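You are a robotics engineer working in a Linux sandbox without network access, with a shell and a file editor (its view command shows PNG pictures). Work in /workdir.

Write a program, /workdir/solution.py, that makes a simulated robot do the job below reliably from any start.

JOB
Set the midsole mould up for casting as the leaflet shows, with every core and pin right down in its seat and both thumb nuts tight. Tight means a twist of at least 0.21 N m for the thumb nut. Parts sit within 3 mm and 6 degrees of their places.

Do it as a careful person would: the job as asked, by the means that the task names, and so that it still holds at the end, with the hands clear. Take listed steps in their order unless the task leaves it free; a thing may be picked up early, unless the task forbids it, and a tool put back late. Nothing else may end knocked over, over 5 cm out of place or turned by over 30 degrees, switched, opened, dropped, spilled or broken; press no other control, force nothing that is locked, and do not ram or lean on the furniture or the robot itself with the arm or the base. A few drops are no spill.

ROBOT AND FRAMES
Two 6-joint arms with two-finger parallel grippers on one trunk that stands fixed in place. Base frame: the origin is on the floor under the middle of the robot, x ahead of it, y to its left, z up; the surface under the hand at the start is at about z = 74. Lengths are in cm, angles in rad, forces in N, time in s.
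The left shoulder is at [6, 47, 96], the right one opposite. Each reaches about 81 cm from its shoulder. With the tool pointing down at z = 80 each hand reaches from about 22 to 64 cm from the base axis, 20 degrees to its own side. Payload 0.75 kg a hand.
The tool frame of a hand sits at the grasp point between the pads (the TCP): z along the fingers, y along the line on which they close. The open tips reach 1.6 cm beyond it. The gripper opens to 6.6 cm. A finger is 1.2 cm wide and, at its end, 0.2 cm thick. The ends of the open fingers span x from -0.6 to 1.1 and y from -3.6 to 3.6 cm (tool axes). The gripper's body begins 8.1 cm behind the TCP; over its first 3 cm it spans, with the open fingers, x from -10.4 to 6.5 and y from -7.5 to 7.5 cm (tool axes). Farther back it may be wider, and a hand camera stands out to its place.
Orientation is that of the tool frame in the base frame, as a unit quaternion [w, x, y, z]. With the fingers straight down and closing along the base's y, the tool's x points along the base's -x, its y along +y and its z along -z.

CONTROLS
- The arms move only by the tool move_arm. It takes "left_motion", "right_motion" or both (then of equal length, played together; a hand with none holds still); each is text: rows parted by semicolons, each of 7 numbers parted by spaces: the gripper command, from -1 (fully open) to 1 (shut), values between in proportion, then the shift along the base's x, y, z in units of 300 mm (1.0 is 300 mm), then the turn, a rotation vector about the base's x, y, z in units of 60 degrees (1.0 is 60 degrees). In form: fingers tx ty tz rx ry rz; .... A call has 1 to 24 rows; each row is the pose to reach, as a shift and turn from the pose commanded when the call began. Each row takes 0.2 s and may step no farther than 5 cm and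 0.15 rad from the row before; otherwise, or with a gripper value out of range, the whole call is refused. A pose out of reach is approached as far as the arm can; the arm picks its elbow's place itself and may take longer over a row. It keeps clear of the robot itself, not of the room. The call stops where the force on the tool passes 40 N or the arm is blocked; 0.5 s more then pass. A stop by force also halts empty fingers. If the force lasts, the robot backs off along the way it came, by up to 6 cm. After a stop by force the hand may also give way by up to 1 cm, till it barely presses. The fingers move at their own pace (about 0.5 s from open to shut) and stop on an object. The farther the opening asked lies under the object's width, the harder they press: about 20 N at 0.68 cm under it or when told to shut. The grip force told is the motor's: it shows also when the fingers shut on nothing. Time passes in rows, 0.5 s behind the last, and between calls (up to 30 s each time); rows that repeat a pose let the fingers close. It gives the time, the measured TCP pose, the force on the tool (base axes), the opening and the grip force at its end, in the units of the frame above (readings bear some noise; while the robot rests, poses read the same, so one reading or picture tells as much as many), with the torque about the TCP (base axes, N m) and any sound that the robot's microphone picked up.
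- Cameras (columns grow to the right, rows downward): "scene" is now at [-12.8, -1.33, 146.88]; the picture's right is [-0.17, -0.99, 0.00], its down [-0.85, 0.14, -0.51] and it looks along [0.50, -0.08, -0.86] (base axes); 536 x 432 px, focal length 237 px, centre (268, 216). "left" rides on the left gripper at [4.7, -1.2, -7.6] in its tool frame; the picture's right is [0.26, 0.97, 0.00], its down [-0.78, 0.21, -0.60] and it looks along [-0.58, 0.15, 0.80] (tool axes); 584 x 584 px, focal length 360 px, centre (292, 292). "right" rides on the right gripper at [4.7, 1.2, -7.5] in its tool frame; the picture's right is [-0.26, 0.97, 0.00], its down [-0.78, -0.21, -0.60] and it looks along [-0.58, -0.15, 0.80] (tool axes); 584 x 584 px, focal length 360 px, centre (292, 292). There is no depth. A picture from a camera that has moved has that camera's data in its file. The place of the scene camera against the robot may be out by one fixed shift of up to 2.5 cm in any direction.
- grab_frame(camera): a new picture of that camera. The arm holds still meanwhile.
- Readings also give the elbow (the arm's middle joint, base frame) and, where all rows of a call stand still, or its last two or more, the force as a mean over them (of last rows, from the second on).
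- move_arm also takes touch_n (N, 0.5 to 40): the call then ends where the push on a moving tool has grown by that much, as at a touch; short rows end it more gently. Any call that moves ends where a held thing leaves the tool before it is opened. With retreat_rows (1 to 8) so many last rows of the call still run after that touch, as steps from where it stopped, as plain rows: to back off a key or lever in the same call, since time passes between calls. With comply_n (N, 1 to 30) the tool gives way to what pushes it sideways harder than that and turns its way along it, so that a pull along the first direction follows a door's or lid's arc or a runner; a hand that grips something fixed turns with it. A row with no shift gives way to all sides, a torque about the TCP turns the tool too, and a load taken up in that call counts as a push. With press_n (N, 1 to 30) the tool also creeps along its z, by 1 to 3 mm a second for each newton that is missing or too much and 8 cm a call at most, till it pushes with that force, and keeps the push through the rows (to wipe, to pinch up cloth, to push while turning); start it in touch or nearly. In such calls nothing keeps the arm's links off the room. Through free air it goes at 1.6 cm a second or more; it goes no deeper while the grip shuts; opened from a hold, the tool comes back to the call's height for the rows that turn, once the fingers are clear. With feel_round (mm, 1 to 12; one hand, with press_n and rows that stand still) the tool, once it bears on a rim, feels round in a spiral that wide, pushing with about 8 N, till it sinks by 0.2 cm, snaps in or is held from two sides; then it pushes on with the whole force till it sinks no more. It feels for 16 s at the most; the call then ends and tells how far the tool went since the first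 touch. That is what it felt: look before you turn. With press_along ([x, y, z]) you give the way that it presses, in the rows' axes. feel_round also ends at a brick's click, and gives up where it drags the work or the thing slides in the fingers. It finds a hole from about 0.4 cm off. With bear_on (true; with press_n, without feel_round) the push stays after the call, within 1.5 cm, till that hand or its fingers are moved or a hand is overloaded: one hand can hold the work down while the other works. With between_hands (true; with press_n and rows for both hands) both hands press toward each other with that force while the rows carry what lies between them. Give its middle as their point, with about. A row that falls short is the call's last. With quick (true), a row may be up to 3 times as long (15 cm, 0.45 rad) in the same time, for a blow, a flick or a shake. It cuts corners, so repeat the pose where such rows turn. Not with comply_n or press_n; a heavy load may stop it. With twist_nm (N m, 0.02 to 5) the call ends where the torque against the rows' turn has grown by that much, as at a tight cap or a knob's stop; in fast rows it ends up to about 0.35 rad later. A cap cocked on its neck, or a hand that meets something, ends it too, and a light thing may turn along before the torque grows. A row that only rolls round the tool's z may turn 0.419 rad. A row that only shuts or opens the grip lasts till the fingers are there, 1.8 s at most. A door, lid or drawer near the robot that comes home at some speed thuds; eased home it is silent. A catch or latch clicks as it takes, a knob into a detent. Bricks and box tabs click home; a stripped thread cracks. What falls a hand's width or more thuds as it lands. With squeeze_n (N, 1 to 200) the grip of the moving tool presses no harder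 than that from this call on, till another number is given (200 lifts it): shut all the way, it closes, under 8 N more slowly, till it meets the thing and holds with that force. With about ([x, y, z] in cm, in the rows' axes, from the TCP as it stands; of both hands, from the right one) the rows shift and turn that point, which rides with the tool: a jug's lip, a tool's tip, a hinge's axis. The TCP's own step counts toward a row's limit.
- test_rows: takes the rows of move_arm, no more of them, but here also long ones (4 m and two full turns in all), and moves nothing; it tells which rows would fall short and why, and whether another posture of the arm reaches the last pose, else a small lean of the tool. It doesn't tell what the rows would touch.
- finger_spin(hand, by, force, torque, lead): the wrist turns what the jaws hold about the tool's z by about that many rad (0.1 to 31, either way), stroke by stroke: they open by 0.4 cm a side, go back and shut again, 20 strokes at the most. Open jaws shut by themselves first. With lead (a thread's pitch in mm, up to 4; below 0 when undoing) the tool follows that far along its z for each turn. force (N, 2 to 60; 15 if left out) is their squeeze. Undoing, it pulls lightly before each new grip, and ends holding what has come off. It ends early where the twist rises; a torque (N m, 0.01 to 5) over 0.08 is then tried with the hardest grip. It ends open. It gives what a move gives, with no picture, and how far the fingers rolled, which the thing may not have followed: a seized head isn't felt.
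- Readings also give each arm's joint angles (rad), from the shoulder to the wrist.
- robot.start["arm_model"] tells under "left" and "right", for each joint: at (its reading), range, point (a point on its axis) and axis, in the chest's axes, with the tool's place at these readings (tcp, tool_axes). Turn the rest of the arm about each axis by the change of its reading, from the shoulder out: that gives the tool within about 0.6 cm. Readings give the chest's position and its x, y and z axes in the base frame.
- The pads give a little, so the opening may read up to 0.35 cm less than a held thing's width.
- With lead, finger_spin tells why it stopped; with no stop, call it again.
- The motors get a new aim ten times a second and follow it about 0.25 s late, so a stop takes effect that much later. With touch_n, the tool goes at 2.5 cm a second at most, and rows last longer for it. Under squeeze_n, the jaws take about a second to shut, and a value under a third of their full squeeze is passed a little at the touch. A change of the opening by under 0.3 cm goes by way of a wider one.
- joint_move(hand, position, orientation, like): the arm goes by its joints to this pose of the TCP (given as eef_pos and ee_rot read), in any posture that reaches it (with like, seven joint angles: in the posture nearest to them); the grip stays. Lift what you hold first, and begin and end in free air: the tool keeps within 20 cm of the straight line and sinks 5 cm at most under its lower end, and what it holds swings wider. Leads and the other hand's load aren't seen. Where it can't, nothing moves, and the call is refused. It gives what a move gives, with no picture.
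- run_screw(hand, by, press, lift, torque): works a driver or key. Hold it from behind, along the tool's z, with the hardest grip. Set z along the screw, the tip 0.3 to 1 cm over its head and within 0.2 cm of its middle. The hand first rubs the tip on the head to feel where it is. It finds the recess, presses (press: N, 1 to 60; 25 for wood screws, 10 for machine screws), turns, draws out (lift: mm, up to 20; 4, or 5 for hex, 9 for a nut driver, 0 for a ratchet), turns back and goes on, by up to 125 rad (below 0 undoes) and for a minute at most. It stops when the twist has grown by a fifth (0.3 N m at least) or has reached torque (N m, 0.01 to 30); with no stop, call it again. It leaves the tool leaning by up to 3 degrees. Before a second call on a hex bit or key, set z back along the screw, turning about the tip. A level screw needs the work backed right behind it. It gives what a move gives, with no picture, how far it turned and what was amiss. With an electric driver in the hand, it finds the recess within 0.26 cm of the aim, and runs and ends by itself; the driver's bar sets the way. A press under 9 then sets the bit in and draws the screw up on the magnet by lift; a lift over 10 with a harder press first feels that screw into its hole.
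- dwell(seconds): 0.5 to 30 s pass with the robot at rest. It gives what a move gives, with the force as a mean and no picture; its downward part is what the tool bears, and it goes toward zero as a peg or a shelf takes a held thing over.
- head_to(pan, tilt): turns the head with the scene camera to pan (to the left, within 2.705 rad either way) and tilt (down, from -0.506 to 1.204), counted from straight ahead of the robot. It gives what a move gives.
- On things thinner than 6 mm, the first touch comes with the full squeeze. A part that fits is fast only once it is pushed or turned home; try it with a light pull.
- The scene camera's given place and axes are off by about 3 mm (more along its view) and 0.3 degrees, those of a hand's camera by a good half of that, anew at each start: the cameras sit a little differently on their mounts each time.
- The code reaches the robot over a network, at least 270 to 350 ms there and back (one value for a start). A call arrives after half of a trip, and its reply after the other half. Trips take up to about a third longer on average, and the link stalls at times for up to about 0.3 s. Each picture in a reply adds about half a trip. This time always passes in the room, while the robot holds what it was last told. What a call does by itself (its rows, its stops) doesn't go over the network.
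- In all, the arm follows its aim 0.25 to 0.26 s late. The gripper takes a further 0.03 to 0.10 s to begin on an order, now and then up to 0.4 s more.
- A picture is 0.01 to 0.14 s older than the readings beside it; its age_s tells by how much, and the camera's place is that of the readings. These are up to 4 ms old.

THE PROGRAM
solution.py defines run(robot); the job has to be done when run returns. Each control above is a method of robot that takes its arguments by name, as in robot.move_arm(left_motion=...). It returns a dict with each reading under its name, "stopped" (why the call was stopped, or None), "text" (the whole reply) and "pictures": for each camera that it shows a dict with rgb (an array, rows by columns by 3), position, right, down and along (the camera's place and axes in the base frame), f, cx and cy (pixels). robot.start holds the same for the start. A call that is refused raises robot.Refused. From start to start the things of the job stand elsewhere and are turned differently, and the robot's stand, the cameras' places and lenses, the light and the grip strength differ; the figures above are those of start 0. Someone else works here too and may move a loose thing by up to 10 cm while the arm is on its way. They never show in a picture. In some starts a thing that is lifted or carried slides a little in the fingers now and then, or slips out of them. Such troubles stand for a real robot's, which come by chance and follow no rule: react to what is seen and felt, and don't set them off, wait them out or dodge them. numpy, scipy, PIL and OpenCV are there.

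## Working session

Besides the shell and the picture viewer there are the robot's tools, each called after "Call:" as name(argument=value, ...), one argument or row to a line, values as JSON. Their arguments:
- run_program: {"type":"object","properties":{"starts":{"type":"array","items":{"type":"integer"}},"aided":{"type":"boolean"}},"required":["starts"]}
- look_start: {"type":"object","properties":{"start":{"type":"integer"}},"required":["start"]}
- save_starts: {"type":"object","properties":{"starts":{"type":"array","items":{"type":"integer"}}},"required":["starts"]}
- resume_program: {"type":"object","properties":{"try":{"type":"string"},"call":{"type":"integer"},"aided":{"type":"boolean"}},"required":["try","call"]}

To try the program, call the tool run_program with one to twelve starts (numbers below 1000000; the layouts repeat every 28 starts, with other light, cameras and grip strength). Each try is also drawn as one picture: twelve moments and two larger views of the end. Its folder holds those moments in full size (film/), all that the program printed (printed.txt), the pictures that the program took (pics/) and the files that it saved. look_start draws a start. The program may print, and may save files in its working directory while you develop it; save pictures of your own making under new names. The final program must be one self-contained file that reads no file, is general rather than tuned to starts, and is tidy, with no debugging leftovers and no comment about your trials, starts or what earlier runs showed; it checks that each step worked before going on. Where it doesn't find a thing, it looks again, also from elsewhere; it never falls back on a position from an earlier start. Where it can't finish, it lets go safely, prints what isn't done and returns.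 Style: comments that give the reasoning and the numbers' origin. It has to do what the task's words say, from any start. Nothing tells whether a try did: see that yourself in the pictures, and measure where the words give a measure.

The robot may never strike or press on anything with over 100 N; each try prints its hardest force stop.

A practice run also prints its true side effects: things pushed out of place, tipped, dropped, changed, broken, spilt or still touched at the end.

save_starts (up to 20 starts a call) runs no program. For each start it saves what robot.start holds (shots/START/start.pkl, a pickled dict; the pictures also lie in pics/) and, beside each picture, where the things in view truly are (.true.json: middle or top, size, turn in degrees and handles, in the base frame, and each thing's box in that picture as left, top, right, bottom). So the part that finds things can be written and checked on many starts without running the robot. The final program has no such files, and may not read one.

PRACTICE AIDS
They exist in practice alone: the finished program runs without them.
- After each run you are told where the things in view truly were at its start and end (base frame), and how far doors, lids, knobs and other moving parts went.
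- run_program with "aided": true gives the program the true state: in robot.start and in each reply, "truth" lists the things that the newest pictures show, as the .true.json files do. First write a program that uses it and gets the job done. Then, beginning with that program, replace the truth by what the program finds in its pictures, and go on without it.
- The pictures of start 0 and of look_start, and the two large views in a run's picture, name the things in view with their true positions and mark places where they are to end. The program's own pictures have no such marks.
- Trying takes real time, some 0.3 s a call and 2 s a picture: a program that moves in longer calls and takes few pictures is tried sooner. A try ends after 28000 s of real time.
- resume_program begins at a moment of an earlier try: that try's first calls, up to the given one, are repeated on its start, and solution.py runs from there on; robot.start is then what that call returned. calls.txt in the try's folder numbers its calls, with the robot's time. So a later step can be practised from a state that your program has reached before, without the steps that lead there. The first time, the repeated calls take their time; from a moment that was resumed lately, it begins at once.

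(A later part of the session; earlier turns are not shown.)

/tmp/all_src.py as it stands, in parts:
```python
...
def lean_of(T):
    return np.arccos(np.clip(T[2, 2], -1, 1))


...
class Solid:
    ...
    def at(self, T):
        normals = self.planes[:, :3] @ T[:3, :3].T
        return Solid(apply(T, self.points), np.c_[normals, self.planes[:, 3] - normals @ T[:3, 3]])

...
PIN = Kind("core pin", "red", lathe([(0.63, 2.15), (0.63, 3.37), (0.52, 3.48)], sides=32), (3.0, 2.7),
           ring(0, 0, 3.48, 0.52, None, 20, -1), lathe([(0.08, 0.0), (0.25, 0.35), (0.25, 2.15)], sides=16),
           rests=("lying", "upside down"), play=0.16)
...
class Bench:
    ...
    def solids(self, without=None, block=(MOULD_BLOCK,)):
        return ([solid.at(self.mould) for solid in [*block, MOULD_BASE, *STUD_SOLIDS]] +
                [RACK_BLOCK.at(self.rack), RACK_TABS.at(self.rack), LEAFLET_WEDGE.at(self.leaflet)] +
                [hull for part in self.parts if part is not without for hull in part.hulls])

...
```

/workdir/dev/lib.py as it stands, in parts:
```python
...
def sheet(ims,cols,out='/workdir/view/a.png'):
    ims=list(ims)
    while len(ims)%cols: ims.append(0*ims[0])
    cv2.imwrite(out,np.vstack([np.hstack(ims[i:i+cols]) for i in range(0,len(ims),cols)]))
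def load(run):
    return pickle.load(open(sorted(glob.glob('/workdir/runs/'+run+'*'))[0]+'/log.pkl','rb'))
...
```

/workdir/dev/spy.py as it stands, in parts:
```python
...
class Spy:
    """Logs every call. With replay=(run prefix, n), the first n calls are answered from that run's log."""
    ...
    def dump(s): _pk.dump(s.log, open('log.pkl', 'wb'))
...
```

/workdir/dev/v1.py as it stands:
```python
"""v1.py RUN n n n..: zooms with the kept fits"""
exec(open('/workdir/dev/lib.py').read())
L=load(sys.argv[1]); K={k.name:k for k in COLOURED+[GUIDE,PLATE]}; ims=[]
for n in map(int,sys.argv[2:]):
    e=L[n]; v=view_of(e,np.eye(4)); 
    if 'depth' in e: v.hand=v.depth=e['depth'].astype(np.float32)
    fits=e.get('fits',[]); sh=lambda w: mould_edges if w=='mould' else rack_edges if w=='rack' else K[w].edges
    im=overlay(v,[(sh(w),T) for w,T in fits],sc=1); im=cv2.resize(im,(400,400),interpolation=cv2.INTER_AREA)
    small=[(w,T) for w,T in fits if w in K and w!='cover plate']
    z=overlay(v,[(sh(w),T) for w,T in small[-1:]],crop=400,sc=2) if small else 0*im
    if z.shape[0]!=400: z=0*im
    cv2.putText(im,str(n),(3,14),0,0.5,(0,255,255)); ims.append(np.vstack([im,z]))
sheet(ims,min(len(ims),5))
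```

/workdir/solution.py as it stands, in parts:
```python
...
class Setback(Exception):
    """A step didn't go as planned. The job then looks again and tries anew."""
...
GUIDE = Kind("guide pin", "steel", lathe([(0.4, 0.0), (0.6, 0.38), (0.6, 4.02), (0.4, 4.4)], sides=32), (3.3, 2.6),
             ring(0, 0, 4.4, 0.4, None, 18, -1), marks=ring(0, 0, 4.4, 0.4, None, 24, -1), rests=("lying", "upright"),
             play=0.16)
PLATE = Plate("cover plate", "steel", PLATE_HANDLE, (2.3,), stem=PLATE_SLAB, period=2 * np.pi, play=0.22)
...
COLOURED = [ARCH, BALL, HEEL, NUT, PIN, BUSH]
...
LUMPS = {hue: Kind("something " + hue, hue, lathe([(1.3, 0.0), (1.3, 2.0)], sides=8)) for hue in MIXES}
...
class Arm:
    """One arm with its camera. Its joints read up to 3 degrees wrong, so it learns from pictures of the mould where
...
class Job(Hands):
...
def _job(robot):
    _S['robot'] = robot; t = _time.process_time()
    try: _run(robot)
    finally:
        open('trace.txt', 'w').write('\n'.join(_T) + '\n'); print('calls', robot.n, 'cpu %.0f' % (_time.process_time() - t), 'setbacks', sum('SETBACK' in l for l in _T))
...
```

```bash
cd /workdir/runs; grep -n -E "brass|bush|layout" 027_start12/trace.txt | cut -c1-150 | head -40; sed -n '635,720p' 027_start12/trace.txt | grep -E "view of|overview|SETBACK" | cut -c1-100 | head -50
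```

```text
3:   4     0 layout True (array([ 50.9, -12.8,  77.8]), np.float64(-89.5)) (array([ 51.8, -42.6,  76.4]), np.float64(-90.5)) (array([ 67.4, -13.9,  74
4:   4     0    new something brass [45.3  7.3 74. ] yaw 0 lean 0  
5:   4     0    new something brass [52.6 19.  74. ] yaw 0 lean 0  
6:   4     0    new something brass [ 35.8 -30.6  74. ] yaw 0 lean 0  
7:   4     0    new something brass [ 65.2 -32.2  74. ] yaw 0 lean 0  
19:  14     0    gone something brass [ 35.8 -30.6  74. ]
20:  14     0    gone something brass [ 65.2 -32.2  74. ]
23:  14     0    new something brass [ 65.9 -31.1  74. ] yaw 0 lean 0  
49:  36     0    gone something brass [ 65.9 -31.1  74. ]
50:  36     0    new something brass [ 65.6 -32.8  74. ] yaw 0 lean 0  
55:  38     0    gone something brass [ 65.6 -32.8  74. ]
61:  40     0    gone something brass [45.3  7.3 74. ]
62:  40     0    gone something brass [52.6 19.  74. ]
63:  40     0    new something brass [51.9 17.9 74. ] yaw 0 lean 0  
69:  42     0    new something brass [44.2  6.2 74. ] yaw 0 lean 0  
116:  76     0    gone something brass [51.9 17.9 74. ]
117:  76     0    gone something brass [44.2  6.2 74. ]
118:  76     0    new something brass [51.9 17.9 74. ] yaw 0 lean 0  
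122:  78     0    new something brass [44.9  6.2 74. ] yaw 0 lean 0  
247: 200     0    gone something brass [51.9 17.9 74. ]
248: 200     0    gone something brass [44.9  6.2 74. ]
756: 873     0    new something brass [50.3 35.5 74. ] yaw 0 lean 0  
758: 877     0    gone something brass [50.3 35.5 74. ]
775: 904     0    new something brass [45.9 35.9 74. ] yaw 0 lean 0  
777: 908     0    gone something brass [45.9 35.9 74. ]
815: 989     0 SETBACK in find : no sprue bush is to be found
 705     0  view of [ 58.  -14.2  75. ] (21, 0.4)
 707     0  view of [ 48.4 -20.6  79.6] (21, 0.4)
 709     0  view of [ 58.  -20.6  75. ] (21, 0.4)
 711     0  view of [51.6 -1.4 79.6] (21, 0.4)
 713     0  view of [ 51.6 -27.   75.8] (21, 0.4)
 715     0  view of [ 64.4 -30.2  75. ] (21, 0.4)
 717     0  view of [ 74.  -36.6  75. ] (21, 0.4)
 719     0  view of [ 86.8 -14.2  75. ] (21, 0.4)
 721     0  view of [ 86.8 -11.   75. ] (21, 0.4)
 723     0  view of [ 86.8 -17.4  75. ] (21, 0.4)
 725     0  view of [80.4  8.2 75. ] (21, 0.4)
 728     0  view of [ 86.8 -20.6  75. ] (21, 0.4)
 732     0  view of [ 58.  -49.4  75. ] (21, 0.4)
 734     0  view of [ 86.8 -23.8  75. ] (21, 0.4)
 736     0  view of [ 86.8 -27.   75. ] (21, 0.4)
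 738     0  view of [ 86.8 -30.2  75. ] (21, 0.4)
 740     0  view of [ 86.8 -33.4  75. ] (21, 0.4)
 742     0  view of [ 51.6 -14.2  79.6] (21, 0.4)
 744     0  view of [ 58.  -14.2  75. ] (21, 0.4)
 746     0  view of [45.2 -7.8 75.8] (21, 0.4)
 748     0  view of [ 54.8 -20.6  79.6] (21, 0.4)
 750     0  view of [ 58.  -20.6  75. ] (21, 0.4)
 752     0  view of [51.6 -1.4 79.6] (21, 0.4)
 754     0  view of [ 51.6 -27.   75.8] (21, 0.4)
 756     0  view of [51.6  1.8 75.8] (21, 0.4)
 758     0  view of [38.8 -1.4 75. ] (21, 0.4)
 760     0  view of [ 35.6 -20.6  75. ] (21, 0.4)
 762     0  view of [ 29.2 -14.2  75. ] (21, 0.4)
 764     0  view of [ 67.6 -27.   75. ] (21, 0.4)
 766     0  view of [ 64.4 -30.2  75. ] (21, 0.4)
 768     0  view of [67.6  5.  75. ] (21, 0.4)
 771     0  view of [32.4  5.  75. ] (21, 0.4)
 773     0  view of [ 38.8 -36.6  75. ] (21, 0.4)
 776     0  view of [54.8 14.6 75. ] (21, 0.4)
 779     0  view of [ 70.8 -36.6  75. ] (21, 0.4)
 782     0  view of [ 58. -43.  75.] (21, 0.4)
 784     0  view of [ 42. -43.  75.] (21, 0.4)
 786     0  view of [54.8 21.  75. ] (21, 0.4)
 789     0  view of [ 86.8 -14.2  75. ] (21, 0.4)
 792     0  view of [ 86.8 -11.   75. ] (21, 0.4)
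 794     0  view of [38.8 21.  75. ] (21, 0.4)
 797     0  view of [ 86.8 -17.4  75. ] (21, 0.4)
 800     0  view of [80.4  8.2 75. ] (21, 0.4)
 803     0  view of [86.8 -7.8 75. ] (21, 0.4)
 808     0  view of [ 86.8 -20.6  75. ] (21, 0.4)
 808     0  view of [86.8 -4.6 75. ] (21, 0.4)
 808     0  view of [ 58.  -49.4  75. ] (21, 0.4)
 808     0  view of [ 42.  -49.4  75. ] (21, 0.4)
 808     0  view of [ 86.8 -27.   75. ] (21, 0.4)
 808     0  view of [86.8  1.8 75. ] (21, 0.4)
```

```bash
cd /workdir; cat src/30_vision.py; python3 - <<'E'
import json
for s in (12,):
    t=json.load(open(f'/workdir/shots/{s}/pics/000_scene.true.json')) if False else None
E
ls shots/12 shots/12/pics
```

```text
# ---------------------------------------------------------------- fitting shapes to pictures

class Fit:
    """A shape's pose as found in a picture, with its covariance (a twist in its own frame), how many edge points
    were matched, and how many were in sight. The score tells rival fits apart."""

    def __init__(self, T, cov, count=0.0, in_sight=0.0, score=0.0, info=None):
        self.T, self.cov, self.count, self.in_sight, self.score, self.info = T, cov, count, in_sight, score, info
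        self.share = count / max(in_sight, 1.0)


class View:
    """One picture, with the pose of its camera (x to the right, y down, z ahead)."""

    CELL = 3                # px; coarseness of the map of what stands in the way
    NARROW = ((4, 1.0), (2.5, 0.9), (2.5, 0.9))          # rounds of (search reach, blur), px
    WIDE = ((14, 2.5), (8, 1.8), (5, 1.2)) + NARROW[1:]

    def __init__(self, picture):
        self.rgb = picture["rgb"].astype(np.float32)
        self.f = picture["f"]
        self.centre = np.array([picture["cx"], picture["cy"]]) - 0.5
        self.size = np.array(self.rgb.shape[1::-1])
        axes = np.array([picture["right"], picture["down"], picture["along"]]).T
        self.camera = pose(picture["position"], Rotation.from_matrix(axes).as_matrix())
        self.blurs, self.hues = {}, None
        u, v = np.meshgrid(*(np.arange(1, n + 1, self.CELL) for n in self.size))
        self.cells = self.rays(np.dstack([u, v]))
        self.hand = np.full(u.shape, 1e3, np.float32)
        self.depth = self.hand

    def rays(self, pixels):
        flat = (pixels - self.centre) / self.f
        return np.concatenate([flat, np.ones(flat.shape[:-1] + (1,))], -1)

    def pixels(self, points):
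        """Where points given in the camera's frame show."""
        return points[..., :2] / np.maximum(points[..., 2:], 0.5) * self.f + self.centre

    def project(self, points):
        return self.pixels(apply(inv(self.camera), points))

    def on_level(self, pixels, height):
        rays = self.rays(np.asarray(pixels, float)) @ self.camera[:3, :3].T
        return self.camera[:3, 3] + rays * (height - self.camera[2, 3]) / np.minimum(rays[..., 2:], -1e-3)

    def inside(self, pixels, border=4):
        return ((pixels > border) & (pixels < self.size - 1 - border)).all(-1)

    def depth_of(self, solids):
        """The depth at which the solids begin, cell by cell and widened by one cell."""
        depth = np.full(self.hand.shape, 1e3, np.float32)
        for solid in solids:
            solid = solid.at(inv(self.camera))
            window = np.s_[:, :]
            if solid.points[:, 2].max() < 0.5:
                continue
            if solid.points[:, 2].min() > 0.5:
                cells = self.pixels(solid.points) / self.CELL
                low, high = np.maximum(cells.min(0), 0).astype(int), np.maximum(cells.max(0) + 2, 0).astype(int)
                window = np.s_[low[1]:high[1], low[0]:high[0]]
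            if depth[window].size:
                depth[window] = np.minimum(depth[window], solid.hit(np.zeros(3), self.cells[window]))
        return cv2.erode(depth, np.ones((3, 3)))

    def blocked_by(self, solids):
        """Names what may stand in front of the shapes looked for next, besides the hand."""
        self.depth = np.minimum(self.hand, self.depth_of(solids))

    def in_sight(self, pixels, depth):
        cell = np.clip(pixels / self.CELL, 0, np.array(self.depth.shape[::-1]) - 1).astype(int)
        return self.depth[cell[..., 1], cell[..., 0]] > depth - 0.1

    def blurred(self, sigma):
        if sigma not in self.blurs:
            self.blurs[sigma] = cv2.GaussianBlur(self.rgb, (0, 0), sigma)
        return self.blurs[sigma]

    def colours(self, pixels, sigma):
        return cv2.remap(self.blurred(sigma), pixels.astype(np.float32), None, cv2.INTER_LINEAR,
                         borderMode=cv2.BORDER_REPLICATE)

    def lay(self, M, table):
        """Pixels, unit normals (toward the stronger side) and depths of the edges of a shape at M in the camera."""
        points = apply(M, table[:, :3])
        pixels = self.pixels(points)
        along, toward = (self.pixels(points + 0.01 * table[:, k:k + 3] @ M[:3, :3].T) - pixels for k in (3, 6))
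        normals = unit(np.c_[-along[:, 1], along[:, 0]])
        return pixels, normals * np.sign((toward * normals).sum(1))[:, None], points[:, 2]

    def seek(self, table, pixels, normals, depth, reach, sigma):
        """Searches across each edge for a step of its colour. Gives the step's distance and its contrast."""
        pitch = max(0.5, sigma / 2)
        count = int(reach / pitch) + 2
        offsets = np.arange(-count, count + 1) * pitch
        track = pixels[:, None] + offsets[:, None] * normals[:, None]
        beside = 1.5 * max(sigma, 1) * np.c_[-normals[:, 1], normals[:, 0]][:, None]
        rgb = sum(self.colours(track + k * beside, sigma) for k in (-1, 0, 1)) / 3
        level = np.einsum("nkc,nc->nk", rgb, table[:, 9:12])
        rise = (level[:, 2:] - level[:, :-2]) * (sigma + 0.6) / (2 * pitch)
        rise = np.where(table[:, 13:] > 0, np.abs(rise), rise)
        # A step counts against the brightness around it, so that dim pictures do as well as bright ones.
        contrast = rise / (rgb[:, 1:-1].mean(-1) + 25)
        peak = np.zeros(rise.shape, bool)
        peak[:, 1:-1] = (rise[:, 1:-1] >= rise[:, :-2]) & (rise[:, 1:-1] > rise[:, 2:])
        contrast = np.maximum(contrast, 0) * (peak & self.in_sight(track[:, 1:-1], depth[:, None]))
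        offsets = offsets[1:-1]
        liking = contrast / (contrast + 0.06) * np.exp(-0.5 * (offsets / (0.8 * reach)) ** 2)
        rows, best = np.arange(len(table)), np.clip(liking.argmax(1), 1, len(offsets) - 2)
        before, top, after = (rise[rows, best + k] for k in (-1, 0, 1))
        fraction = np.clip(0.5 * (before - after) / np.minimum(before - 2 * top + after, -1e-6), -0.5, 0.5)
        # Mere shading rises just as much some pixels to either side.
        shading = np.minimum(*(rise[rows, np.clip(best + k, 0, len(offsets) - 1)] for k in (-5, 5)))
        sharp = np.clip(1 - shading / np.maximum(top, 1e-6), 0, 1)
        return offsets[best] + pitch * fraction, contrast[rows, best] * sharp

    def fit(self, shape, expected, cov, start=None, rounds=WIDE):
        """Moves a shape until its edges lie on the picture's. shape(eye) gives its edges as seen from a place in
        its own frame; expected and cov say what is known of its pose beforehand."""
        T, prior = expected if start is None else start, np.linalg.inv(cov)
        for reach, sigma in rounds:
            M = inv(self.camera) @ T
            table = shape(inv(M)[:3, 3])
            pixels, normals, depth = self.lay(M, table)
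            seen = (depth > 2) & self.inside(pixels) & self.in_sight(pixels, depth)
            if seen.sum() < 10:
                return Fit(T, cov)
            table, pixels, normals, depth = table[seen], pixels[seen], normals[seen], depth[seen]
            offset, contrast = self.seek(table, pixels, normals, depth, reach, sigma)
            # Grain alone makes contrasts of about 0.008.
            found, strength = pixels + offset[:, None] * normals, np.clip((contrast - 0.008) / 0.05, 0, 1) * table[:, 12]
            scale = max(0.7, reach / 4)
            for _ in range(5):
                M = inv(self.camera) @ T
                points = apply(M, table[:, :3])
                miss = ((found - self.pixels(points)) * normals).sum(1)
                slope = np.c_[normals, -(normals * points[:, :2]).sum(1) / points[:, 2]] * self.f / points[:, 2:]
                slope = slope @ M[:3, :3]
                jacobian = np.c_[slope, np.cross(table[:, :3], slope)]
                # Neighbouring points err alike, so each counts as if it were twice as noisy as the scale.
                weight = strength / (1 + (miss / scale) ** 2) ** 2 / (2 * scale) ** 2
                info = jacobian.T @ (jacobian * weight[:, None])
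                pull = jacobian.T @ (weight * miss) - prior @ untwist(inv(expected) @ T)
                T = T @ twist(np.linalg.solve(info + prior, pull))
        matched = np.abs(miss) < 1.3
        return Fit(T, np.linalg.inv(info + prior), strength @ matched, table[:, 12].sum(),
                   (matched * contrast / (contrast + 0.1) - 0.2) @ table[:, 12], info)

    def match(self, table, poses, sigma):
        """How well the edges lie on steps of their colour, for each of many poses."""
        M = inv(self.camera) @ poses
        points = np.einsum("kij,nj->kni", M[:, :3, :3], table[:, :3]) + M[:, None, :3, 3]
        pixels = self.pixels(points)
        along, toward = (self.pixels(points + 0.01 * np.einsum("kij,nj->kni", M[:, :3, :3], table[:, k:k + 3]))
                         - pixels for k in (3, 6))
        normals = unit(np.dstack([-along[..., 1], along[..., 0]]))
        normals *= np.sign((toward * normals).sum(-1))[..., None] * sigma
        strong, weak = self.colours(pixels + normals, sigma), self.colours(pixels - normals, sigma)
        rise = ((strong - weak) * table[:, 9:12]).sum(-1) / ((strong + weak).mean(-1) / 2 + 25)
        rise = np.where(table[:, 13] > 0, np.abs(rise), rise)
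        seen = self.inside(pixels) & self.in_sight(pixels, points[..., 2])
        return (rise / (np.abs(rise) + 0.15) * seen) @ table[:, 12] / table[:, 12].sum()

    def best_of(self, shape, poses, sigma, count, unlike):
        """The few poses that match best and differ from each other by at least so many cm."""
        poses = np.array(poses)
        table = shape(apply(inv(poses[len(poses) // 2]), self.camera[:3, 3]))
        table = table[::max(1, len(table) // 160)]
        score = np.concatenate([self.match(table, poses[k:k + 1000], sigma) for k in range(0, len(poses), 1000)])
        corners = np.einsum("kij,nj->kni", poses[:, :3, :3], table[::8, :3]) + poses[:, None, :3, 3]
        chosen = []
        for _ in range(count):
            best = score.argmax()
            chosen.append(poses[best])
            score = np.where(np.linalg.norm(corners - corners[best], axis=-1).max(1) < unlike, -1, score)
        return chosen

    def best_fit(self, shape, expected, cov, starts, rounds=WIDE):
        return max((self.fit(shape, expected, cov, start, rounds) for start in starts), key=lambda fit: fit.score)

    def find(self, shape, expected, cov, swing):
        """As fit, for a shape that may show up to swing (rad) away from where it is expected."""
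        steps = np.arange(-swing, swing + 1e-6, 0.014)
        turns = [(a, b, c) for a in steps for b in steps for c in np.arange(-0.08, 0.09, 0.04)]
        poses = np.tile(np.eye(4), (len(turns), 1, 1))
        poses[:, :3, :3] = Rotation.from_rotvec(turns).as_matrix()
        poses = self.camera @ poses @ inv(self.camera) @ expected
        return self.best_fit(shape, expected, cov, [expected] + self.best_of(shape, poses, 3.5, 6, 1.0))

    def in_fingers(self, kind, tool, gripped):
        """Fits the part in the fingers, and tells whether it has slid between the pads. Where it was gripped is
        known better than one picture can tell, so that is given up only for a clearly better fit."""
        pivot = pose(TIP - 0.4 * UP)
        expected, A = tool @ gripped, adjoint(inv(gripped) @ pivot)
        fit = self.fit(kind.edges, expected, A @ spread(0.08, 0.05, 0.08, 0.01, 0.015, 0.02) @ A.T, rounds=self.WIDE[1:])
        steps = np.arange(-0.96, 1.0, 0.12)
        shifts = np.array([pose((x, 0, z)) for x in steps for z in steps])
        leans = np.array([pivot @ twist((0, 0, 0, 0, lean, 0)) @ inv(pivot) for lean in np.arange(-0.48, 0.5, 0.12)])
        poses = (tool @ shifts[:, None] @ leans @ gripped).reshape(-1, 4, 4)
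        blur, rounds = (3.0, self.WIDE) if kind is PLATE else (1.0, self.WIDE[2:])
        slid = self.best_fit(kind.edges, expected, A @ spread(0.4, 0.06, 0.4, 0.015, 0.15, 0.03) @ A.T,
                             [expected] + self.best_of(kind.edges, poses, blur, 8, 0.15), rounds)
        return (slid, True) if slid.score > fit.score + 0.06 * fit.in_sight + 1 else (fit, False)

    def oval_yaw(self, kind, T):
        """The turn of an upright oval core; None if too little of it shows. Its length and width differ by only a
        millimetre, and its walls mirror the bench, so this goes by the rim of its top face alone. The rim is found
        in linear light, where blur doesn't shift it, and not where the chamfer shows under 3 px wide."""
        light = cv2.GaussianBlur((self.rgb / 255) ** 2.2, (0, 0), 0.6)
        table = ring(0, 0, kind.height, *kind.rim[:, :2].max(0), 120)
        offsets, rows = np.arange(-3.5, 3.51, 0.25), np.arange(len(table))
        for reach in (2.0, 1.5, 1.2):
            M, rim = inv(self.camera) @ T, table[:, :3]
            pixels, normals, depth = self.lay(M, table)

            def shown(shift):
                return ((self.pixels(apply(M, rim + shift)) - pixels) * normals).sum(1)

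            track, beside = pixels[:, None] + offsets[:, None] * normals[:, None], normals[:, None, ::-1] * (-1, 1)
            profile = sum(cv2.remap(light, np.float32(track + k * beside), None, cv2.INTER_CUBIC) for k in (-1, 0, 1)) / 3
            step = profile[:, 20:25].mean(1) - profile[:, 4:9].mean(1)
            rise = ((profile[:, 2:] - profile[:, :-2]) * unit(step)[:, None]).sum(-1)
            best = np.clip((rise * (np.abs(offsets[1:-1]) <= reach)).argmax(1), 1, len(offsets) - 4)
            before, top, after = (rise[rows, best + k] for k in (-1, 0, 1))
            miss = offsets[best + 1] + 0.25 * np.clip(0.5 * (before - after) / np.minimum(before - 2 * top + after, -1e-9),
                                                      -0.5, 0.5)
            contrast = np.linalg.norm(step, axis=1) / (profile.mean((1, 2)) + 0.006)
            chamfer, seen = shown(0.11 * table[:, 6:9] - 0.23 * UP), self.inside(pixels) & self.in_sight(pixels, depth)
            if seen.mean() < 0.85:
                return None
            strength = (seen * (top >= np.maximum(before, after)) * contrast ** 2 / (contrast ** 2 + 1.5) *
                        np.where((chamfer < 0) | (chamfer > 3), 1.0, 0.03))
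            # The unknowns: shifts in x and y, the turn, the size, and a slight stretch along the line of sight.
            flat, ahead = rim * (1, 1, 0), unit(inv(M)[:3, 3] * (1, 1, 0))
            motions = [*np.eye(3)[:2], np.cross(UP, flat), flat, np.outer(flat @ ahead, ahead)]
            jacobian, x = np.column_stack([100 * shown(0.01 * motion) for motion in motions]), np.zeros(5)
            for _ in range(6):
                weight = 4 * strength / (1 + ((miss - jacobian @ x) / 0.35) ** 2)
                info = jacobian.T @ (jacobian * weight[:, None]) + np.linalg.inv(spread(0.3, 0.3, 1.0, 0.02, 0.002))
                x = np.linalg.solve(info, jacobian.T @ (weight * miss))
            T = T @ upright((x[0], x[1], 0), x[2])
            table[:, :2] *= 1 + x[3]
        return yaw_of(T)

    # ---- colours

    def hue(self, name):
        """The pixels whose hue is nearest to the one named. Those that are nearly black have none."""
        if self.hues is None:
            light = np.log(self.blurred(0.9) + 6)
            ratios = light[..., None, ::2] - light[..., None, 1:2]
            self.hues = np.square(ratios - np.float32(list(HUES.values()))).sum(-1).argmin(-1)
            self.hues[light.max(-1) < np.log(32)] = -1
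        return self.hues == list(HUES).index(name)

    def patches(self, mask, least=4):
        """The middle and the area (px) of each connected piece of a mask."""
        _, _, stats, middles = cv2.connectedComponentsWithStats(mask.astype(np.uint8))
        return [(middle, area) for middle, area in zip(middles[1:], stats[1:, cv2.CC_STAT_AREA]) if area >= least]

    def cover(self, solids):
        """The pixels that the solids take up."""
        mask = np.zeros(self.rgb.shape[:2], np.uint8)
        for solid in solids:
            points = apply(inv(self.camera), solid.points)
            if points[:, 2].min() > 0.5:
                cv2.fillConvexPoly(mask, cv2.convexHull((8 * self.pixels(points)).astype(np.int32)), 1, shift=3)
        return mask > 0

    # ---- the whole bench, from above

    GRID = np.dstack(np.meshgrid(np.arange(10, 95, 0.4), np.arange(-75, 75, 0.4)))

    def from_above(self, image, height):
        pixels = self.project(np.dstack([self.GRID, np.full(self.GRID.shape[:2], height)]))
        return cv2.remap(image, pixels.astype(np.float32), None, cv2.INTER_LINEAR, borderMode=cv2.BORDER_REPLICATE)

    def search(self, shape, level, height, count=12):
        """Likely poses of a shape whose frame lies at this height, from its edges at the given level in that frame.
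        They are laid over the view from above in all places and at all turns."""
        table = shape(np.array([0, 0, 1e3]))
        table = table[np.abs(table[:, 2] - level) < 0.01]
        light = np.log(self.from_above(self.blurred(0.8) @ np.float32(GREY), height + level) + 20)
        slopes = np.dstack(np.gradient(cv2.GaussianBlur(light, (0, 0), 1.0))[::-1])
        slopes /= np.linalg.norm(slopes, axis=-1, keepdims=True) + 0.04
        yaws, scores = np.arange(0, 2 * np.pi, np.pi / 45), []
        for yaw in yaws:
            turned, kernel = edges_at(upright((0, 0, 0), yaw), table), np.zeros((121, 121, 2), np.float32)
            x, y = (turned[:, :2] / 0.4 + 60.5).astype(int).T
            np.add.at(kernel, (y, x), unit(turned[:, 6:8]))
            scores.append(sum(cv2.filter2D(slopes[..., k], -1, kernel[..., k]) for k in (0, 1)))
        scores, poses = np.array(scores), []
        best, turn = scores.max(0), scores.argmax(0)
        for _ in range(count):
            cell = np.unravel_index(best.argmax(), best.shape)
            poses.append(upright((*self.GRID[cell], height), yaws[turn[cell]]))
            best[np.linalg.norm(self.GRID - self.GRID[cell], axis=-1) < 3] = -np.inf
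        return poses
shots/12:
pics
start.pkl

shots/12/pics:
000_left.json
000_left.png
000_left.true.json
000_right.json
000_right.png
000_right.true.json
000_scene.json
000_scene.png
000_scene.true.json
```

```bash
cd /workdir; sed -n '17,62p' runs/027_start12/trace.txt | cut -c1-150; python3 dev/v1.py 027_start12 14 36 38 715 766
```

```text
  12     0  view of [ 35.8 -30.6  75. ] (17, 0.8, 0.0)
  14     0    learn r mould 0.91/257 innov [0.2 0.8 0.6] rest [0.1 0.3 0.2]
  14     0    gone something brass [ 35.8 -30.6  74. ]
  14     0    gone something brass [ 65.2 -32.2  74. ]
  14     0    gone something green [ 36.6 -25.8  74. ]
  14     0    new arch core [ 36.2 -30.3  74. ] yaw 138 lean 0  TRUE [33.6, -29.4, 74.6] y-42 t0
  14     0    new something brass [ 65.9 -31.1  74. ] yaw 0 lean 0  
  14     0    new ball core [ 36.5 -25.3  74. ] yaw 4 lean 0  TRUE [33.9, -24.4, 75.1] y-2 t0
  14     0 TAKE arch core right cost 1.2 tilt0.09 az-0.73 st0.2 | tilt0.09 az1.58 st0.1 tip [0.  0.  0.9] 
  16     0    learn r rack 1.00/82 innov [-0.1  0.1 -0.5] rest [-0.1  0.1 -0.3]
  16     0    measure arch core True 0.96/52 moved [ 0.7 -1.5 -0.3] at [ 36.2 -30.5  73.9] yaw -41.9+-17.2 TRUE [33.6, -29.4, 74.6] y-42 t0
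  17    50    settle [-0.2 -0.9 -0.5] -> [-0.2 -0.9 -0.5] 0 F [1.2 0.8 1.3]
  18    52    shut 1.29 33.0
  20     0    learn r rack 1.00/59 innov [-0.2  0.1 -0.4] rest [-0.2  0.1 -0.3]
  20     0    load 0.96/35 SLID vs grip [-1.3  0.   0.7] lean 2.5 yaw -42.0 TRUE [33.5, -29.4, 77.0] y-42 t2
  20     0  insert at [-1.4 -0.2 -1.4]
  23     0    learn r mould 0.98/100 innov [-1.  -0.5 -0.4] rest [-0.3 -0.1  0. ]
  23     0    load 0.92/36  vs grip [-0.   0.   0.2] lean 1.4 yaw 91.0 TRUE [48.0, -10.8, 78.7] y91 t2
  25     0    learn r mould 0.97/103 innov [-0.4 -0.1  0. ] rest [-0.2 -0.1  0. ]
  25     0    load 0.92/36  vs grip [-0.  -0.   0.2] lean 0.4 yaw 89.9 TRUE [48.4, -10.8, 78.7] y90 t1
  28    72    settle [-0.9  0.2 -0.9] -> [ 0.2  0.1 -0.4] 2 F [ 0.6  0.8 -2.3]
  28    72   mouth at 77.00 floor 76.40 give [0.43 0.4  1.  ] reach 136
  29    74    push [0.4 0.8 0.4] goal z 76.75 F [6.2 4.7 0.6] w 1.29 TRUE [48.2, -10.7, 77.6] y90 t2
  30    76    push [0.5 1.  0.8] goal z 76.35 F [3.6 3.7 0.5] w 1.29 TRUE [48.2, -10.7, 77.2] y90 t3
  30    76   sink arch core True 2
  30    76  inserted
  33     0    learn r mould 0.98/126 innov [-0.3 -0.3  0.1] rest [-0.2 -0.2  0.1]
  33     0    height arch core -1.8 0.91/36 yaw -179.4 TRUE [48.3, -10.7, 77.0] y90 t0
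  33     0  view of [ 36.5 -25.3  76.2] (10.5, 0.8, -1.2)
  36     0    learn r rack 0.97/121 innov [-0.1  0.5 -0.2] rest [-0.1  0.4 -0.1]
  36     0    measure ball core True 0.90/66 moved [-0.  -1.3  0.1] at [ 36.5 -25.4  74. ] yaw 0.4+-17.2 TRUE [33.9, -24.4, 75.1] y-2 t0
  36     0    oval -0.8 dist 10.9 slant 0.71 az -54 TRUE [33.9, -24.4, 75.1] y-2 t0
  36     0    gone something brass [ 65.9 -31.1  74. ]
  36     0    new something brass [ 65.6 -32.8  74. ] yaw 0 lean 0  
  36     0  view of [ 36.5 -25.4  76.2] (10.5, 0.8, -0.4)
  38     0    learn r mould 0.74/53 innov [ 0.2 -0.2  0.3] rest [ 0.1 -0.2  0.2]
  38     0    measure ball core True 0.87/66 moved [-0.2  0.2  0. ] at [ 36.5 -25.4  74. ] yaw -2.8+-17.2 TRUE [33.9, -24.4, 75.1] y-2 t0
  38     0    oval 0.3 dist 10.6 slant 0.71 az -22 TRUE [33.9, -24.4, 75.1] y-2 t0
  38     0    gone something brass [ 65.6 -32.8  74. ]
  38     0    new arch core [ 64.2 -31.4  74.7] yaw 145 lean 29 ASKEW TRUE [48.3, -10.7, 77.0] y90 t0
  38     0  view of [ 36.5 -25.4  76.2] (10.5, 0.8, 0.4)
  40     0    learn r mould 0.94/259 innov [ 0.1 -0.1 -0. ] rest [ 0.1 -0.  -0. ]
  40     0    measure ball core True 0.98/87 moved [-0.4  0.2  0.1] at [ 36.5 -25.4  74. ] yaw 0.0+-17.2 TRUE [33.9, -24.4, 75.1] y-2 t0
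  40     0    oval -0.2 dist 13.6 slant 0.76 az 50 TRUE [33.9, -24.4, 75.1] y-2 t0
  40     0    gone something brass [45.3  7.3 74. ]
  40     0    gone something brass [52.6 19.  74. ]
```

```bash
cd /workdir; sed -n '14,62p;249,268p' runs/027_start21/trace.txt | grep -v -E "something|learn" | cut -c1-170; cat runs/027_start21/printed.txt | tail -12
```

```text
  10     0  view of [ 49.4 -35.4  76.4] (22, 0.8, 0.0)
  12     0    gone core pin [ 47.4 -27.2  74.2]
  12     0    new arch core [ 40.5 -34.9  74. ] yaw 114 lean 0  TRUE [40.0, -36.0, 74.6] y-67 t0
  12     0 TAKE arch core right cost 1.2 tilt0.17 az-1.16 st0.3 | tilt0.17 az1.57 st0.1 tip [0.  0.  0.9] 
  14     0    measure arch core True 0.99/56 moved [ 1.3 -2.9 -0.8] at [ 40.7 -35.1  73.9] yaw -66.7+-17.2 TRUE [40.0, -36.0, 74.6] y-67 t0
  15    47    settle [ 0.2 -0.2 -0.4] -> [ 0.2 -0.2 -0.4] 0 F [0.3 0.3 3.3]
  16    49    shut 1.3 33.1
  18     0    load 0.95/39  vs grip [-0.9 -0.  -0.2] lean 1.7 yaw -66.7 TRUE [40.1, -36.0, 77.0] y-67 t2
  18     0  insert at [-1.4 -0.2 -1.4]
  21     0    load 0.95/35 SLID vs grip [-1.9 -0.2  1.7] lean 4.5 yaw 91.0 TRUE [48.0, -5.7, 78.6] y91 t1
  23     0    load 0.97/37  vs grip [-0.1 -0.1  0.2] lean 0.4 yaw 89.8 TRUE [48.3, -5.9, 79.2] y89 t5
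  27    72    settle [-0.4 -0.6 -1. ] -> [-0.1  0.3 -0.5] 3 F [-2.6 -2.9  0.9]
  27    72   mouth at 77.01 floor 76.41 give [0.36 0.39 1.  ] reach 145
  28    75    push [1.5 0.5 0.5] goal z 76.76 F [2.2 2.1 0.2] w 1.3 TRUE [48.3, -5.7, 77.8] y89 t5
  29    77    push [1.2 0.2 1.3] goal z 76.35 F [-2.3 -2.   5.7] w 1.3 TRUE [48.3, -5.8, 77.5] y89 t5
  29    77   sink arch core True 2
  29    77  inserted
  32     0    height arch core -0.9 0.59/25 yaw -179.9 TRUE [48.4, -5.7, 77.3] y90 t15
  32     0  view of [ 35.1 -16.8  75. ] (17, 0.8, 0.0)
  34     0    new heel core [ 30.2 -27.1  74. ] yaw 39 lean 0  TRUE [29.9, -28.0, 75.1] y-143 t0
  34     0    new ball core [ 35.  -16.6  74. ] yaw 59 lean 0  TRUE [34.7, -17.6, 75.1] y-107 t0
  34     0  view of [ 35.  -16.6  76.2] (10.5, 0.8, -1.2)
  36     0    measure ball core True 0.84/65 moved [ 0.5 -0.1 -0.6] at [ 35.  -16.6  73.9] yaw 68.3+-17.2 TRUE [34.7, -17.6, 75.1] y-107 t0
  36     0    oval 70.8 dist 10.0 slant 0.73 az -39 TRUE [34.7, -17.6, 75.1] y-107 t0
  36     0    new core pin [ 41.4 -20.2  75.7] yaw 36 lean 108 ASKEW TRUE [42.3, -22.6, 75.0] y30 t104
  36     0  view of [ 35.  -16.6  76.1] (10.5, 0.8, -0.4)
  38     0    measure ball core True 0.88/72 moved [-0.4  0.3  0.4] at [ 35.  -16.6  74. ] yaw 64.8+-17.2 TRUE [34.7, -17.6, 75.1] y-107 t0
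  38     0    oval 75.8 dist 12.0 slant 0.63 az 1 TRUE [34.7, -17.6, 75.1] y-107 t0
  38     0  view of [ 35.  -16.6  76.2] (10.5, 0.8, 0.4)
  40     0    measure ball core True 0.92/74 moved [-0.6 -0.3  0.3] at [ 34.9 -16.6  74. ] yaw 68.7+-17.2 TRUE [34.7, -17.6, 75.1] y-107 t0
  40     0    oval 73.9 dist 11.7 slant 0.62 az 60 TRUE [34.7, -17.6, 75.1] y-107 t0
 179     0 TAKE cover plate right cost 2.9 tilt0.26 az2.95 st0.4 | tilt0.26 az0.00 st0.1 tip [-1.8  0.2  1.5] 
 181     0    measure cover plate True 0.97/203 moved [ 0.6 -0.8 -0.3] at [34.3  2.9 73.9] yaw 79.4+-17.2 TRUE [34.1, 2.0, 75.6] y79 t0
 182   393    settle [-0.5  0.5  0.2] -> [-0.5  0.5  0.2] 0 F [0.3 0.4 1.7]
 183   395    shut 1.37 33.9
 186     0    load 0.97/111  vs grip [ 1.   0.1 -0.1] lean 1.6 yaw 79.8 TRUE [31.5, -2.6, 77.8] y80 t2
 186     0  recover
 187   404  lay
 189     0    load 0.98/113  vs grip [ 1.1  0.1 -0. ] lean 1.7 yaw 90.1 TRUE [32.5, -26.5, 78.4] y90 t2
 191     0    load 0.98/112  vs grip [ 1.1  0.2 -0. ] lean 0.2 yaw 89.8 TRUE [32.9, -26.8, 77.4] y90 t0
 192   415    push [-1.2  0.2  3.2] goal z 73.65 F [-0.3 -2.4 11.9] w 1.37 TRUE [32.5, -26.7, 75.6] y90 t0
 194   420 TAKE cover plate right cost 2.4 tilt0.35 az-3.14 st0.6 | tilt0.35 az0.00 st0.1 tip [-1.8  0.3  1.5] 
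 196     0    measure cover plate True 0.98/205 moved [-1.2  1.   0. ] at [ 32.8 -25.7  74. ] yaw 89.9+-5.7 TRUE [32.5, -26.7, 75.6] y90 t0
 200   431    settle [ 1.1 -0.2  0.1] -> [-2.4 -1.3 -0.1] 3 F [ 3.3  1.6 -3.3]
 201   432    shut 1.37 33.1
 203     0    load 0.95/126  vs grip [ 0.3  0.  -0. ] lean 1.1 yaw 89.8 TRUE [32.6, -26.8, 78.5] y90 t1
 203     0  recover
 204   439  lay
 206     0    load 0.97/128  vs grip [0.3 0.1 0. ] lean 0.3 yaw 90.0 TRUE [32.6, -26.9, 77.2] y90 t1
 207   445    push [1.6 0.1 3.4] goal z 73.65 F [-5.5 -2.   5. ] w 1.37 TRUE [32.8, -26.8, 75.6] y90 t0
 209   450 TAKE cover plate right cost 2.4 tilt0.35 az-3.14 st0.6 | tilt0.35 az0.00 st0.1 tip [-1.8  0.3  1.5] 
no free way
no free way
no free way
no free way
no free way
no free way
no free way
no free way
Gave up: the cover plate couldn't be seated
Not done: cover plate, thumb nut, thumb nut, core pin, core pin, core pin, core pin, core pin, core pin, sprue bush
calls 291 cpu 53 setbacks 0
```

View /workdir/runs/027_start21/film.png

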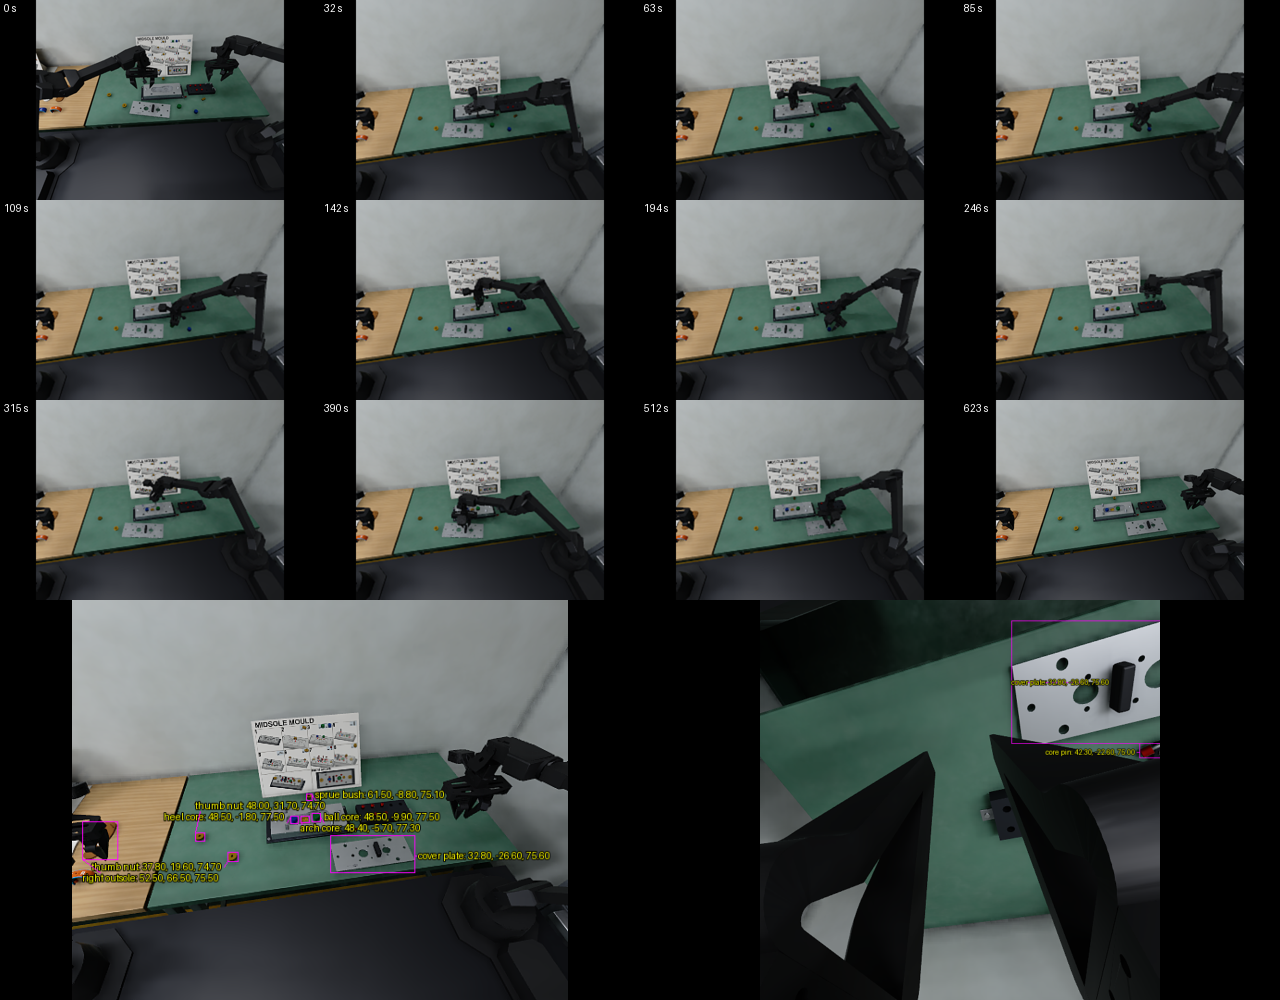

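```bash
cd /workdir; cat dev/spy.py; cat > dev/st.py <<'E'
"""st.py RUN [N..]: replays with the run's own program; pickles the job's state when call N is reached, and at every Missing/no-free-way -> /tmp/state/RUN_N.pkl"""
import sys,os,pickle,glob; os.makedirs('/tmp/state',exist_ok=True); os.chdir('/tmp')
RUN=sys.argv[1]; NS=set(map(int,sys.argv[2:]))
exec(compile(open(glob.glob('/workdir/runs/'+RUN)[0]+'/solution.py').read(),'sol','exec'))
class P(pickle.Pickler):
    def persistent_id(self,o):
        if isinstance(o,Kind): return ('kind',o.name)
        if isinstance(o,Spy): return ('robot','')
        if callable(o) and getattr(o,'__name__','')=='edges': return ('edges',o.__self__.name)
def save(tag=''):
    n=_S['robot'].n; P(open('/tmp/state/%s_%d.pkl'%(RUN,n),'wb')).dump(_S['job']); print('saved',n,tag,flush=True)
_i=Job.__init__
def _i2(s,r): _i(s,r); _S['job']=s
Job.__init__=_i2
_s=Setback.__init__
def _s2(s,*a):
    _s(s,*a)
    if not NS: save(a)
Setback.__init__=_s2
_l=Arm.look
def _l2(s):
    v=_l(s)
    if _S['robot'].n in NS: save()
    return v
Arm.look=_l2
try: _job(Spy(None,(RUN,max(NS)+1 if NS else None)))
except EndOfLog: print('end of log')
E
cat >> dev/lib.py <<'E'
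def state(name):
    K={k.name:k for k in COLOURED+[GUIDE,PLATE]+list(LUMPS.values())}
    class U(pickle.Unpickler):
        def persistent_load(self,p): return None if p[0]=='robot' else K[p[1]] if p[0]=='kind' else K[p[1]].edges
        def find_class(self,m,n): return globals()[n] if m in('__main__','builtins') and n in globals() else super().find_class(m,n)
    return U(open('/tmp/state/%s.pkl'%name,'rb')).load()
E
(python3 dev/st.py 027_start20; python3 dev/st.py 027_start8) > /tmp/st1.txt 2>&1 &
(python3 dev/st.py 027_start27; python3 dev/st.py 027_start26) > /tmp/st2.txt 2>&1 &
for s in 20 27; do grep -E "core pin.*(ASKEW|triang)|triang" runs/027_start$s/trace.txt | cut -c1-170 | head -12; done; wait; cat /tmp/st1.txt /tmp/st2.txt
```

```text
# ---- development only
import pickle as _pk, glob as _gl, copy as _cp, traceback as _tb
np.set_printoptions(precision=3, suppress=True, linewidth=200)
def _strip(o):
    o = dict(o); o['pictures'] = {k: {a: b for a, b in p.items() if a != 'rgb'} for k, p in o.get('pictures', {}).items()}
    return o
class _Refused(Exception): pass
class EndOfLog(BaseException): pass
class Spy:
    """Logs every call. With replay=(run prefix, n), the first n calls are answered from that run's log."""
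    def __init__(s, robot, replay=None):
        s.robot, s.log, s.n, s.old, s.upto = robot, [], 0, [], 0
        s.Refused = robot.Refused if robot else _Refused
        if replay:
            folder = sorted(_gl.glob('/workdir/runs/' + replay[0] + '*'))[0]
            s.old = _pk.load(open(folder + '/log.pkl', 'rb')); s.upto = len(s.old) - 1 if replay[1] is None else replay[1]
            s.folder = folder
            s.start = s.load(0); s.log.append(s.old[0])
        else:
            s.start = robot.start; s.keep('start', {}, s.start)
    def load(s, n):
        e = s.old[n]; o = _cp.deepcopy(e['out'])
        for k, p in o['pictures'].items(): p['rgb'] = cv2.imdecode(e['jpg'][k], 1)
        return o
    def keep(s, name, kw, out):
        s.log.append(dict(name=name, kw=kw, out=_strip(out), jpg={k: cv2.imencode('.webp', p['rgb'], [cv2.IMWRITE_WEBP_QUALITY, 101])[1] if 0 else cv2.imencode('.png', p['rgb'], [cv2.IMWRITE_PNG_COMPRESSION, 1])[1] for k, p in out.get('pictures', {}).items()}))
    def __getattr__(s, name):
        def call(**kw):
            if s.n < s.upto:
                s.n += 1
                assert s.old[s.n]['name'] == name, (s.n, s.old[s.n]['name'], name)
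                s.log.append(s.old[s.n]); return s.load(s.n)
            if s.robot is None: raise EndOfLog()
            out = getattr(s.robot, name)(**kw); s.n += 1; s.keep(name, kw, out)
            return out
        return call
    def things(s, name):
        for e in s.log[::-1]:
            T = e['out'].get('truth'); T = T['things'] if isinstance(T, dict) else T
            got = [t for t in T or [] if t['name'] == name]
            if got: return got
        return []
    def dump(s): _pk.dump(s.log, open('log.pkl', 'wb'))
def spied(job, replay=None):
    def run(robot):
        spy = Spy(robot, replay)
        try: job(spy)
        except Exception: _tb.print_exc(file=__import__('sys').stdout)
        finally: spy.dump()
    return run
  42     0    new core pin [ 39.1 -20.8  74.6] yaw 40 lean 90 ASKEW TRUE [39.5, -24.0, 74.6] y43 t90
 544     0    triang core pin True 0.87/58 moved [-1.  -1.5 -0.3] at [ 41.  -23.   74.5] lean 91 TRUE [39.5, -24.0, 74.6] y43 t90
 546     0    triang core pin True 0.51/37 moved [ 0.3 -0.6 -0.6] at [ 41.  -23.1  74.5] lean 91 TRUE [39.5, -24.0, 74.6] y43 t90
 548     0    triang core pin False 0.40/29 moved [0. 0. 0.] at [ 41.  -23.1  74.5] lean 91 TRUE [39.5, -24.0, 74.6] y43 t90
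  12     0    new core pin [ 44.3 -27.1  74.4] yaw 130 lean 87 ASKEW TRUE [45.7, -25.0, 74.6] y125 t90
 607     0    triang core pin True 0.64/42 moved [-0.4 -1.7 -1.1] at [ 46.4 -25.4  74.4] lean 88 TRUE [45.7, -25.0, 74.6] y125 t90
 609     0    triang core pin True 0.68/45 moved [-1.9  2.5  3.1] at [ 46.3 -25.2  74.6] lean 90 TRUE [45.7, -25.0, 74.6] y125 t90
 611     0    triang core pin True 0.92/48 moved [-0.6  1.   1.1] at [ 46.3 -25.2  74.6] lean 92 TRUE [45.7, -25.0, 74.6] y125 t90
saved 664 ("the core pin can't be gripped where it lies",)
Gave up: the core pin can't be gripped where it lies
Not done: core pin, sprue bush
calls 667 cpu 127 setbacks 0
saved 331 ('no free way',)
no free way
saved 928 ('stopped in row 4 (right hand): the held thing left the tool; the commanded pose is now the measured one',)
stopped in row 4 (right hand): the held thing left the tool; the commanded pose is now the measured one
saved 975 ("the core pin isn't where it was",)
the core pin isn't where it was
saved 1008 ("the core pin can't be gripped where it lies",)
Gave up: the core pin can't be gripped where it lies
Not done: core pin, core pin, sprue bush
calls 1011 cpu 107 setbacks 3
saved 765 ("the core pin can't be gripped where it lies",)
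Gave up: the core pin can't be gripped where it lies
Not done: core pin, sprue bush
calls 768 cpu 106 setbacks 0
saved 39 ("the ball core isn't where it was",)
the ball core isn't where it was
saved 209 ("the left camera can't make out the mould",)
the left camera can't make out the mould
saved 211 ("the left camera can't make out the mould",)
the left camera can't make out the mould
saved 213 ("the left camera can't make out the mould",)
the left camera can't make out the mould
saved 217 ("the left camera can't make out the mould",)
the left camera can't make out the mould
saved 219 ("the left camera can't make out the mould",)
the left camera can't make out the mould
saved 221 ("the left camera can't make out the mould",)
the left camera can't make out the mould
saved 240 ("the left camera can't make out the mould",)
the left camera can't make out the mould
saved 259 ("the left camera can't make out the mould",)
the left camera can't make out the mould
saved 261 ("the thumb nut couldn't be seated",)
Gave up: the thumb nut couldn't be seated
Not done: thumb nut, thumb nut, core pin, core pin, core pin, core pin, core pin, core pin, sprue bush
calls 263 cpu 53 setbacks 9
```

```bash
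cd /workdir; cat > dev/m1.py <<'E'
"""top view of states"""
exec(open('/workdir/dev/lib.py').read())
def top(job,c,half=14,size=420,extra=()):
    im=np.full((size,size,3),255,np.uint8); s=size/2/half
    P=lambda p:np.int32(np.c_[size/2-(p[:,1]-c[1])*s,size/2-(p[:,0]-c[0])*s])
    for so in sorted(job.bench.solids(),key=lambda so:so.points[:,2].max()):
        h=so.points[:,2].max()-74; cv2.fillConvexPoly(im,cv2.convexHull(P(so.points)),(int(max(230-30*h,30)),)*3)
    for p in job.bench.parts:
        if p.loose:
            for so in p.kind.solids: cv2.polylines(im,[cv2.convexHull(P(so.at(p.T).points))],True,(0,0,255) if not p.vague else (255,0,0))
    for pts,col in extra:
        for u in P(pts): cv2.circle(im,tuple(map(int,u)),1,col,-1)
    return im
if __name__=='__main__' and sys.argv[1:]:
    ims=[]
    for n in sys.argv[1:]:
        j=state(n); ps=[p for p in j.bench.parts if p.kind is PIN and p.loose]
        for p in ps: print(n,p.middle,np.degrees(lean_of(p.T)),p.T[:3,2])
        ims.append(top(j,ps[0].middle))
    sheet(ims,3)
E
python3 dev/m1.py 027_start20_664 027_start27_765 027_start8_1008; cp view/a.png view/b.png; python3 dev/v1.py 027_start8 850 852 854; cp view/a.png view/c.png;  python3 dev/v1.py 027_start27 607 609 611; python3 -c "
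import cv2,numpy as np
a,b,c=(cv2.imread('/workdir/view/%s.png'%k) for k in 'bca'); cv2.imwrite('/workdir/view/a.png',np.vstack([a[:,:1200],b[:400],c[:400]]))"
```

```text
027_start20_664 [ 41.008 -23.057  74.641] 91.1275328119191 [ 0.688 -0.726 -0.02 ]
027_start27_765 [ 46.261 -25.159  74.647] 92.10706084258092 [ 0.783  0.621 -0.037]
027_start8_1008 [ 54.695 -27.737  76.304] 26.428182422021116 [-0.425 -0.133  0.895]
```

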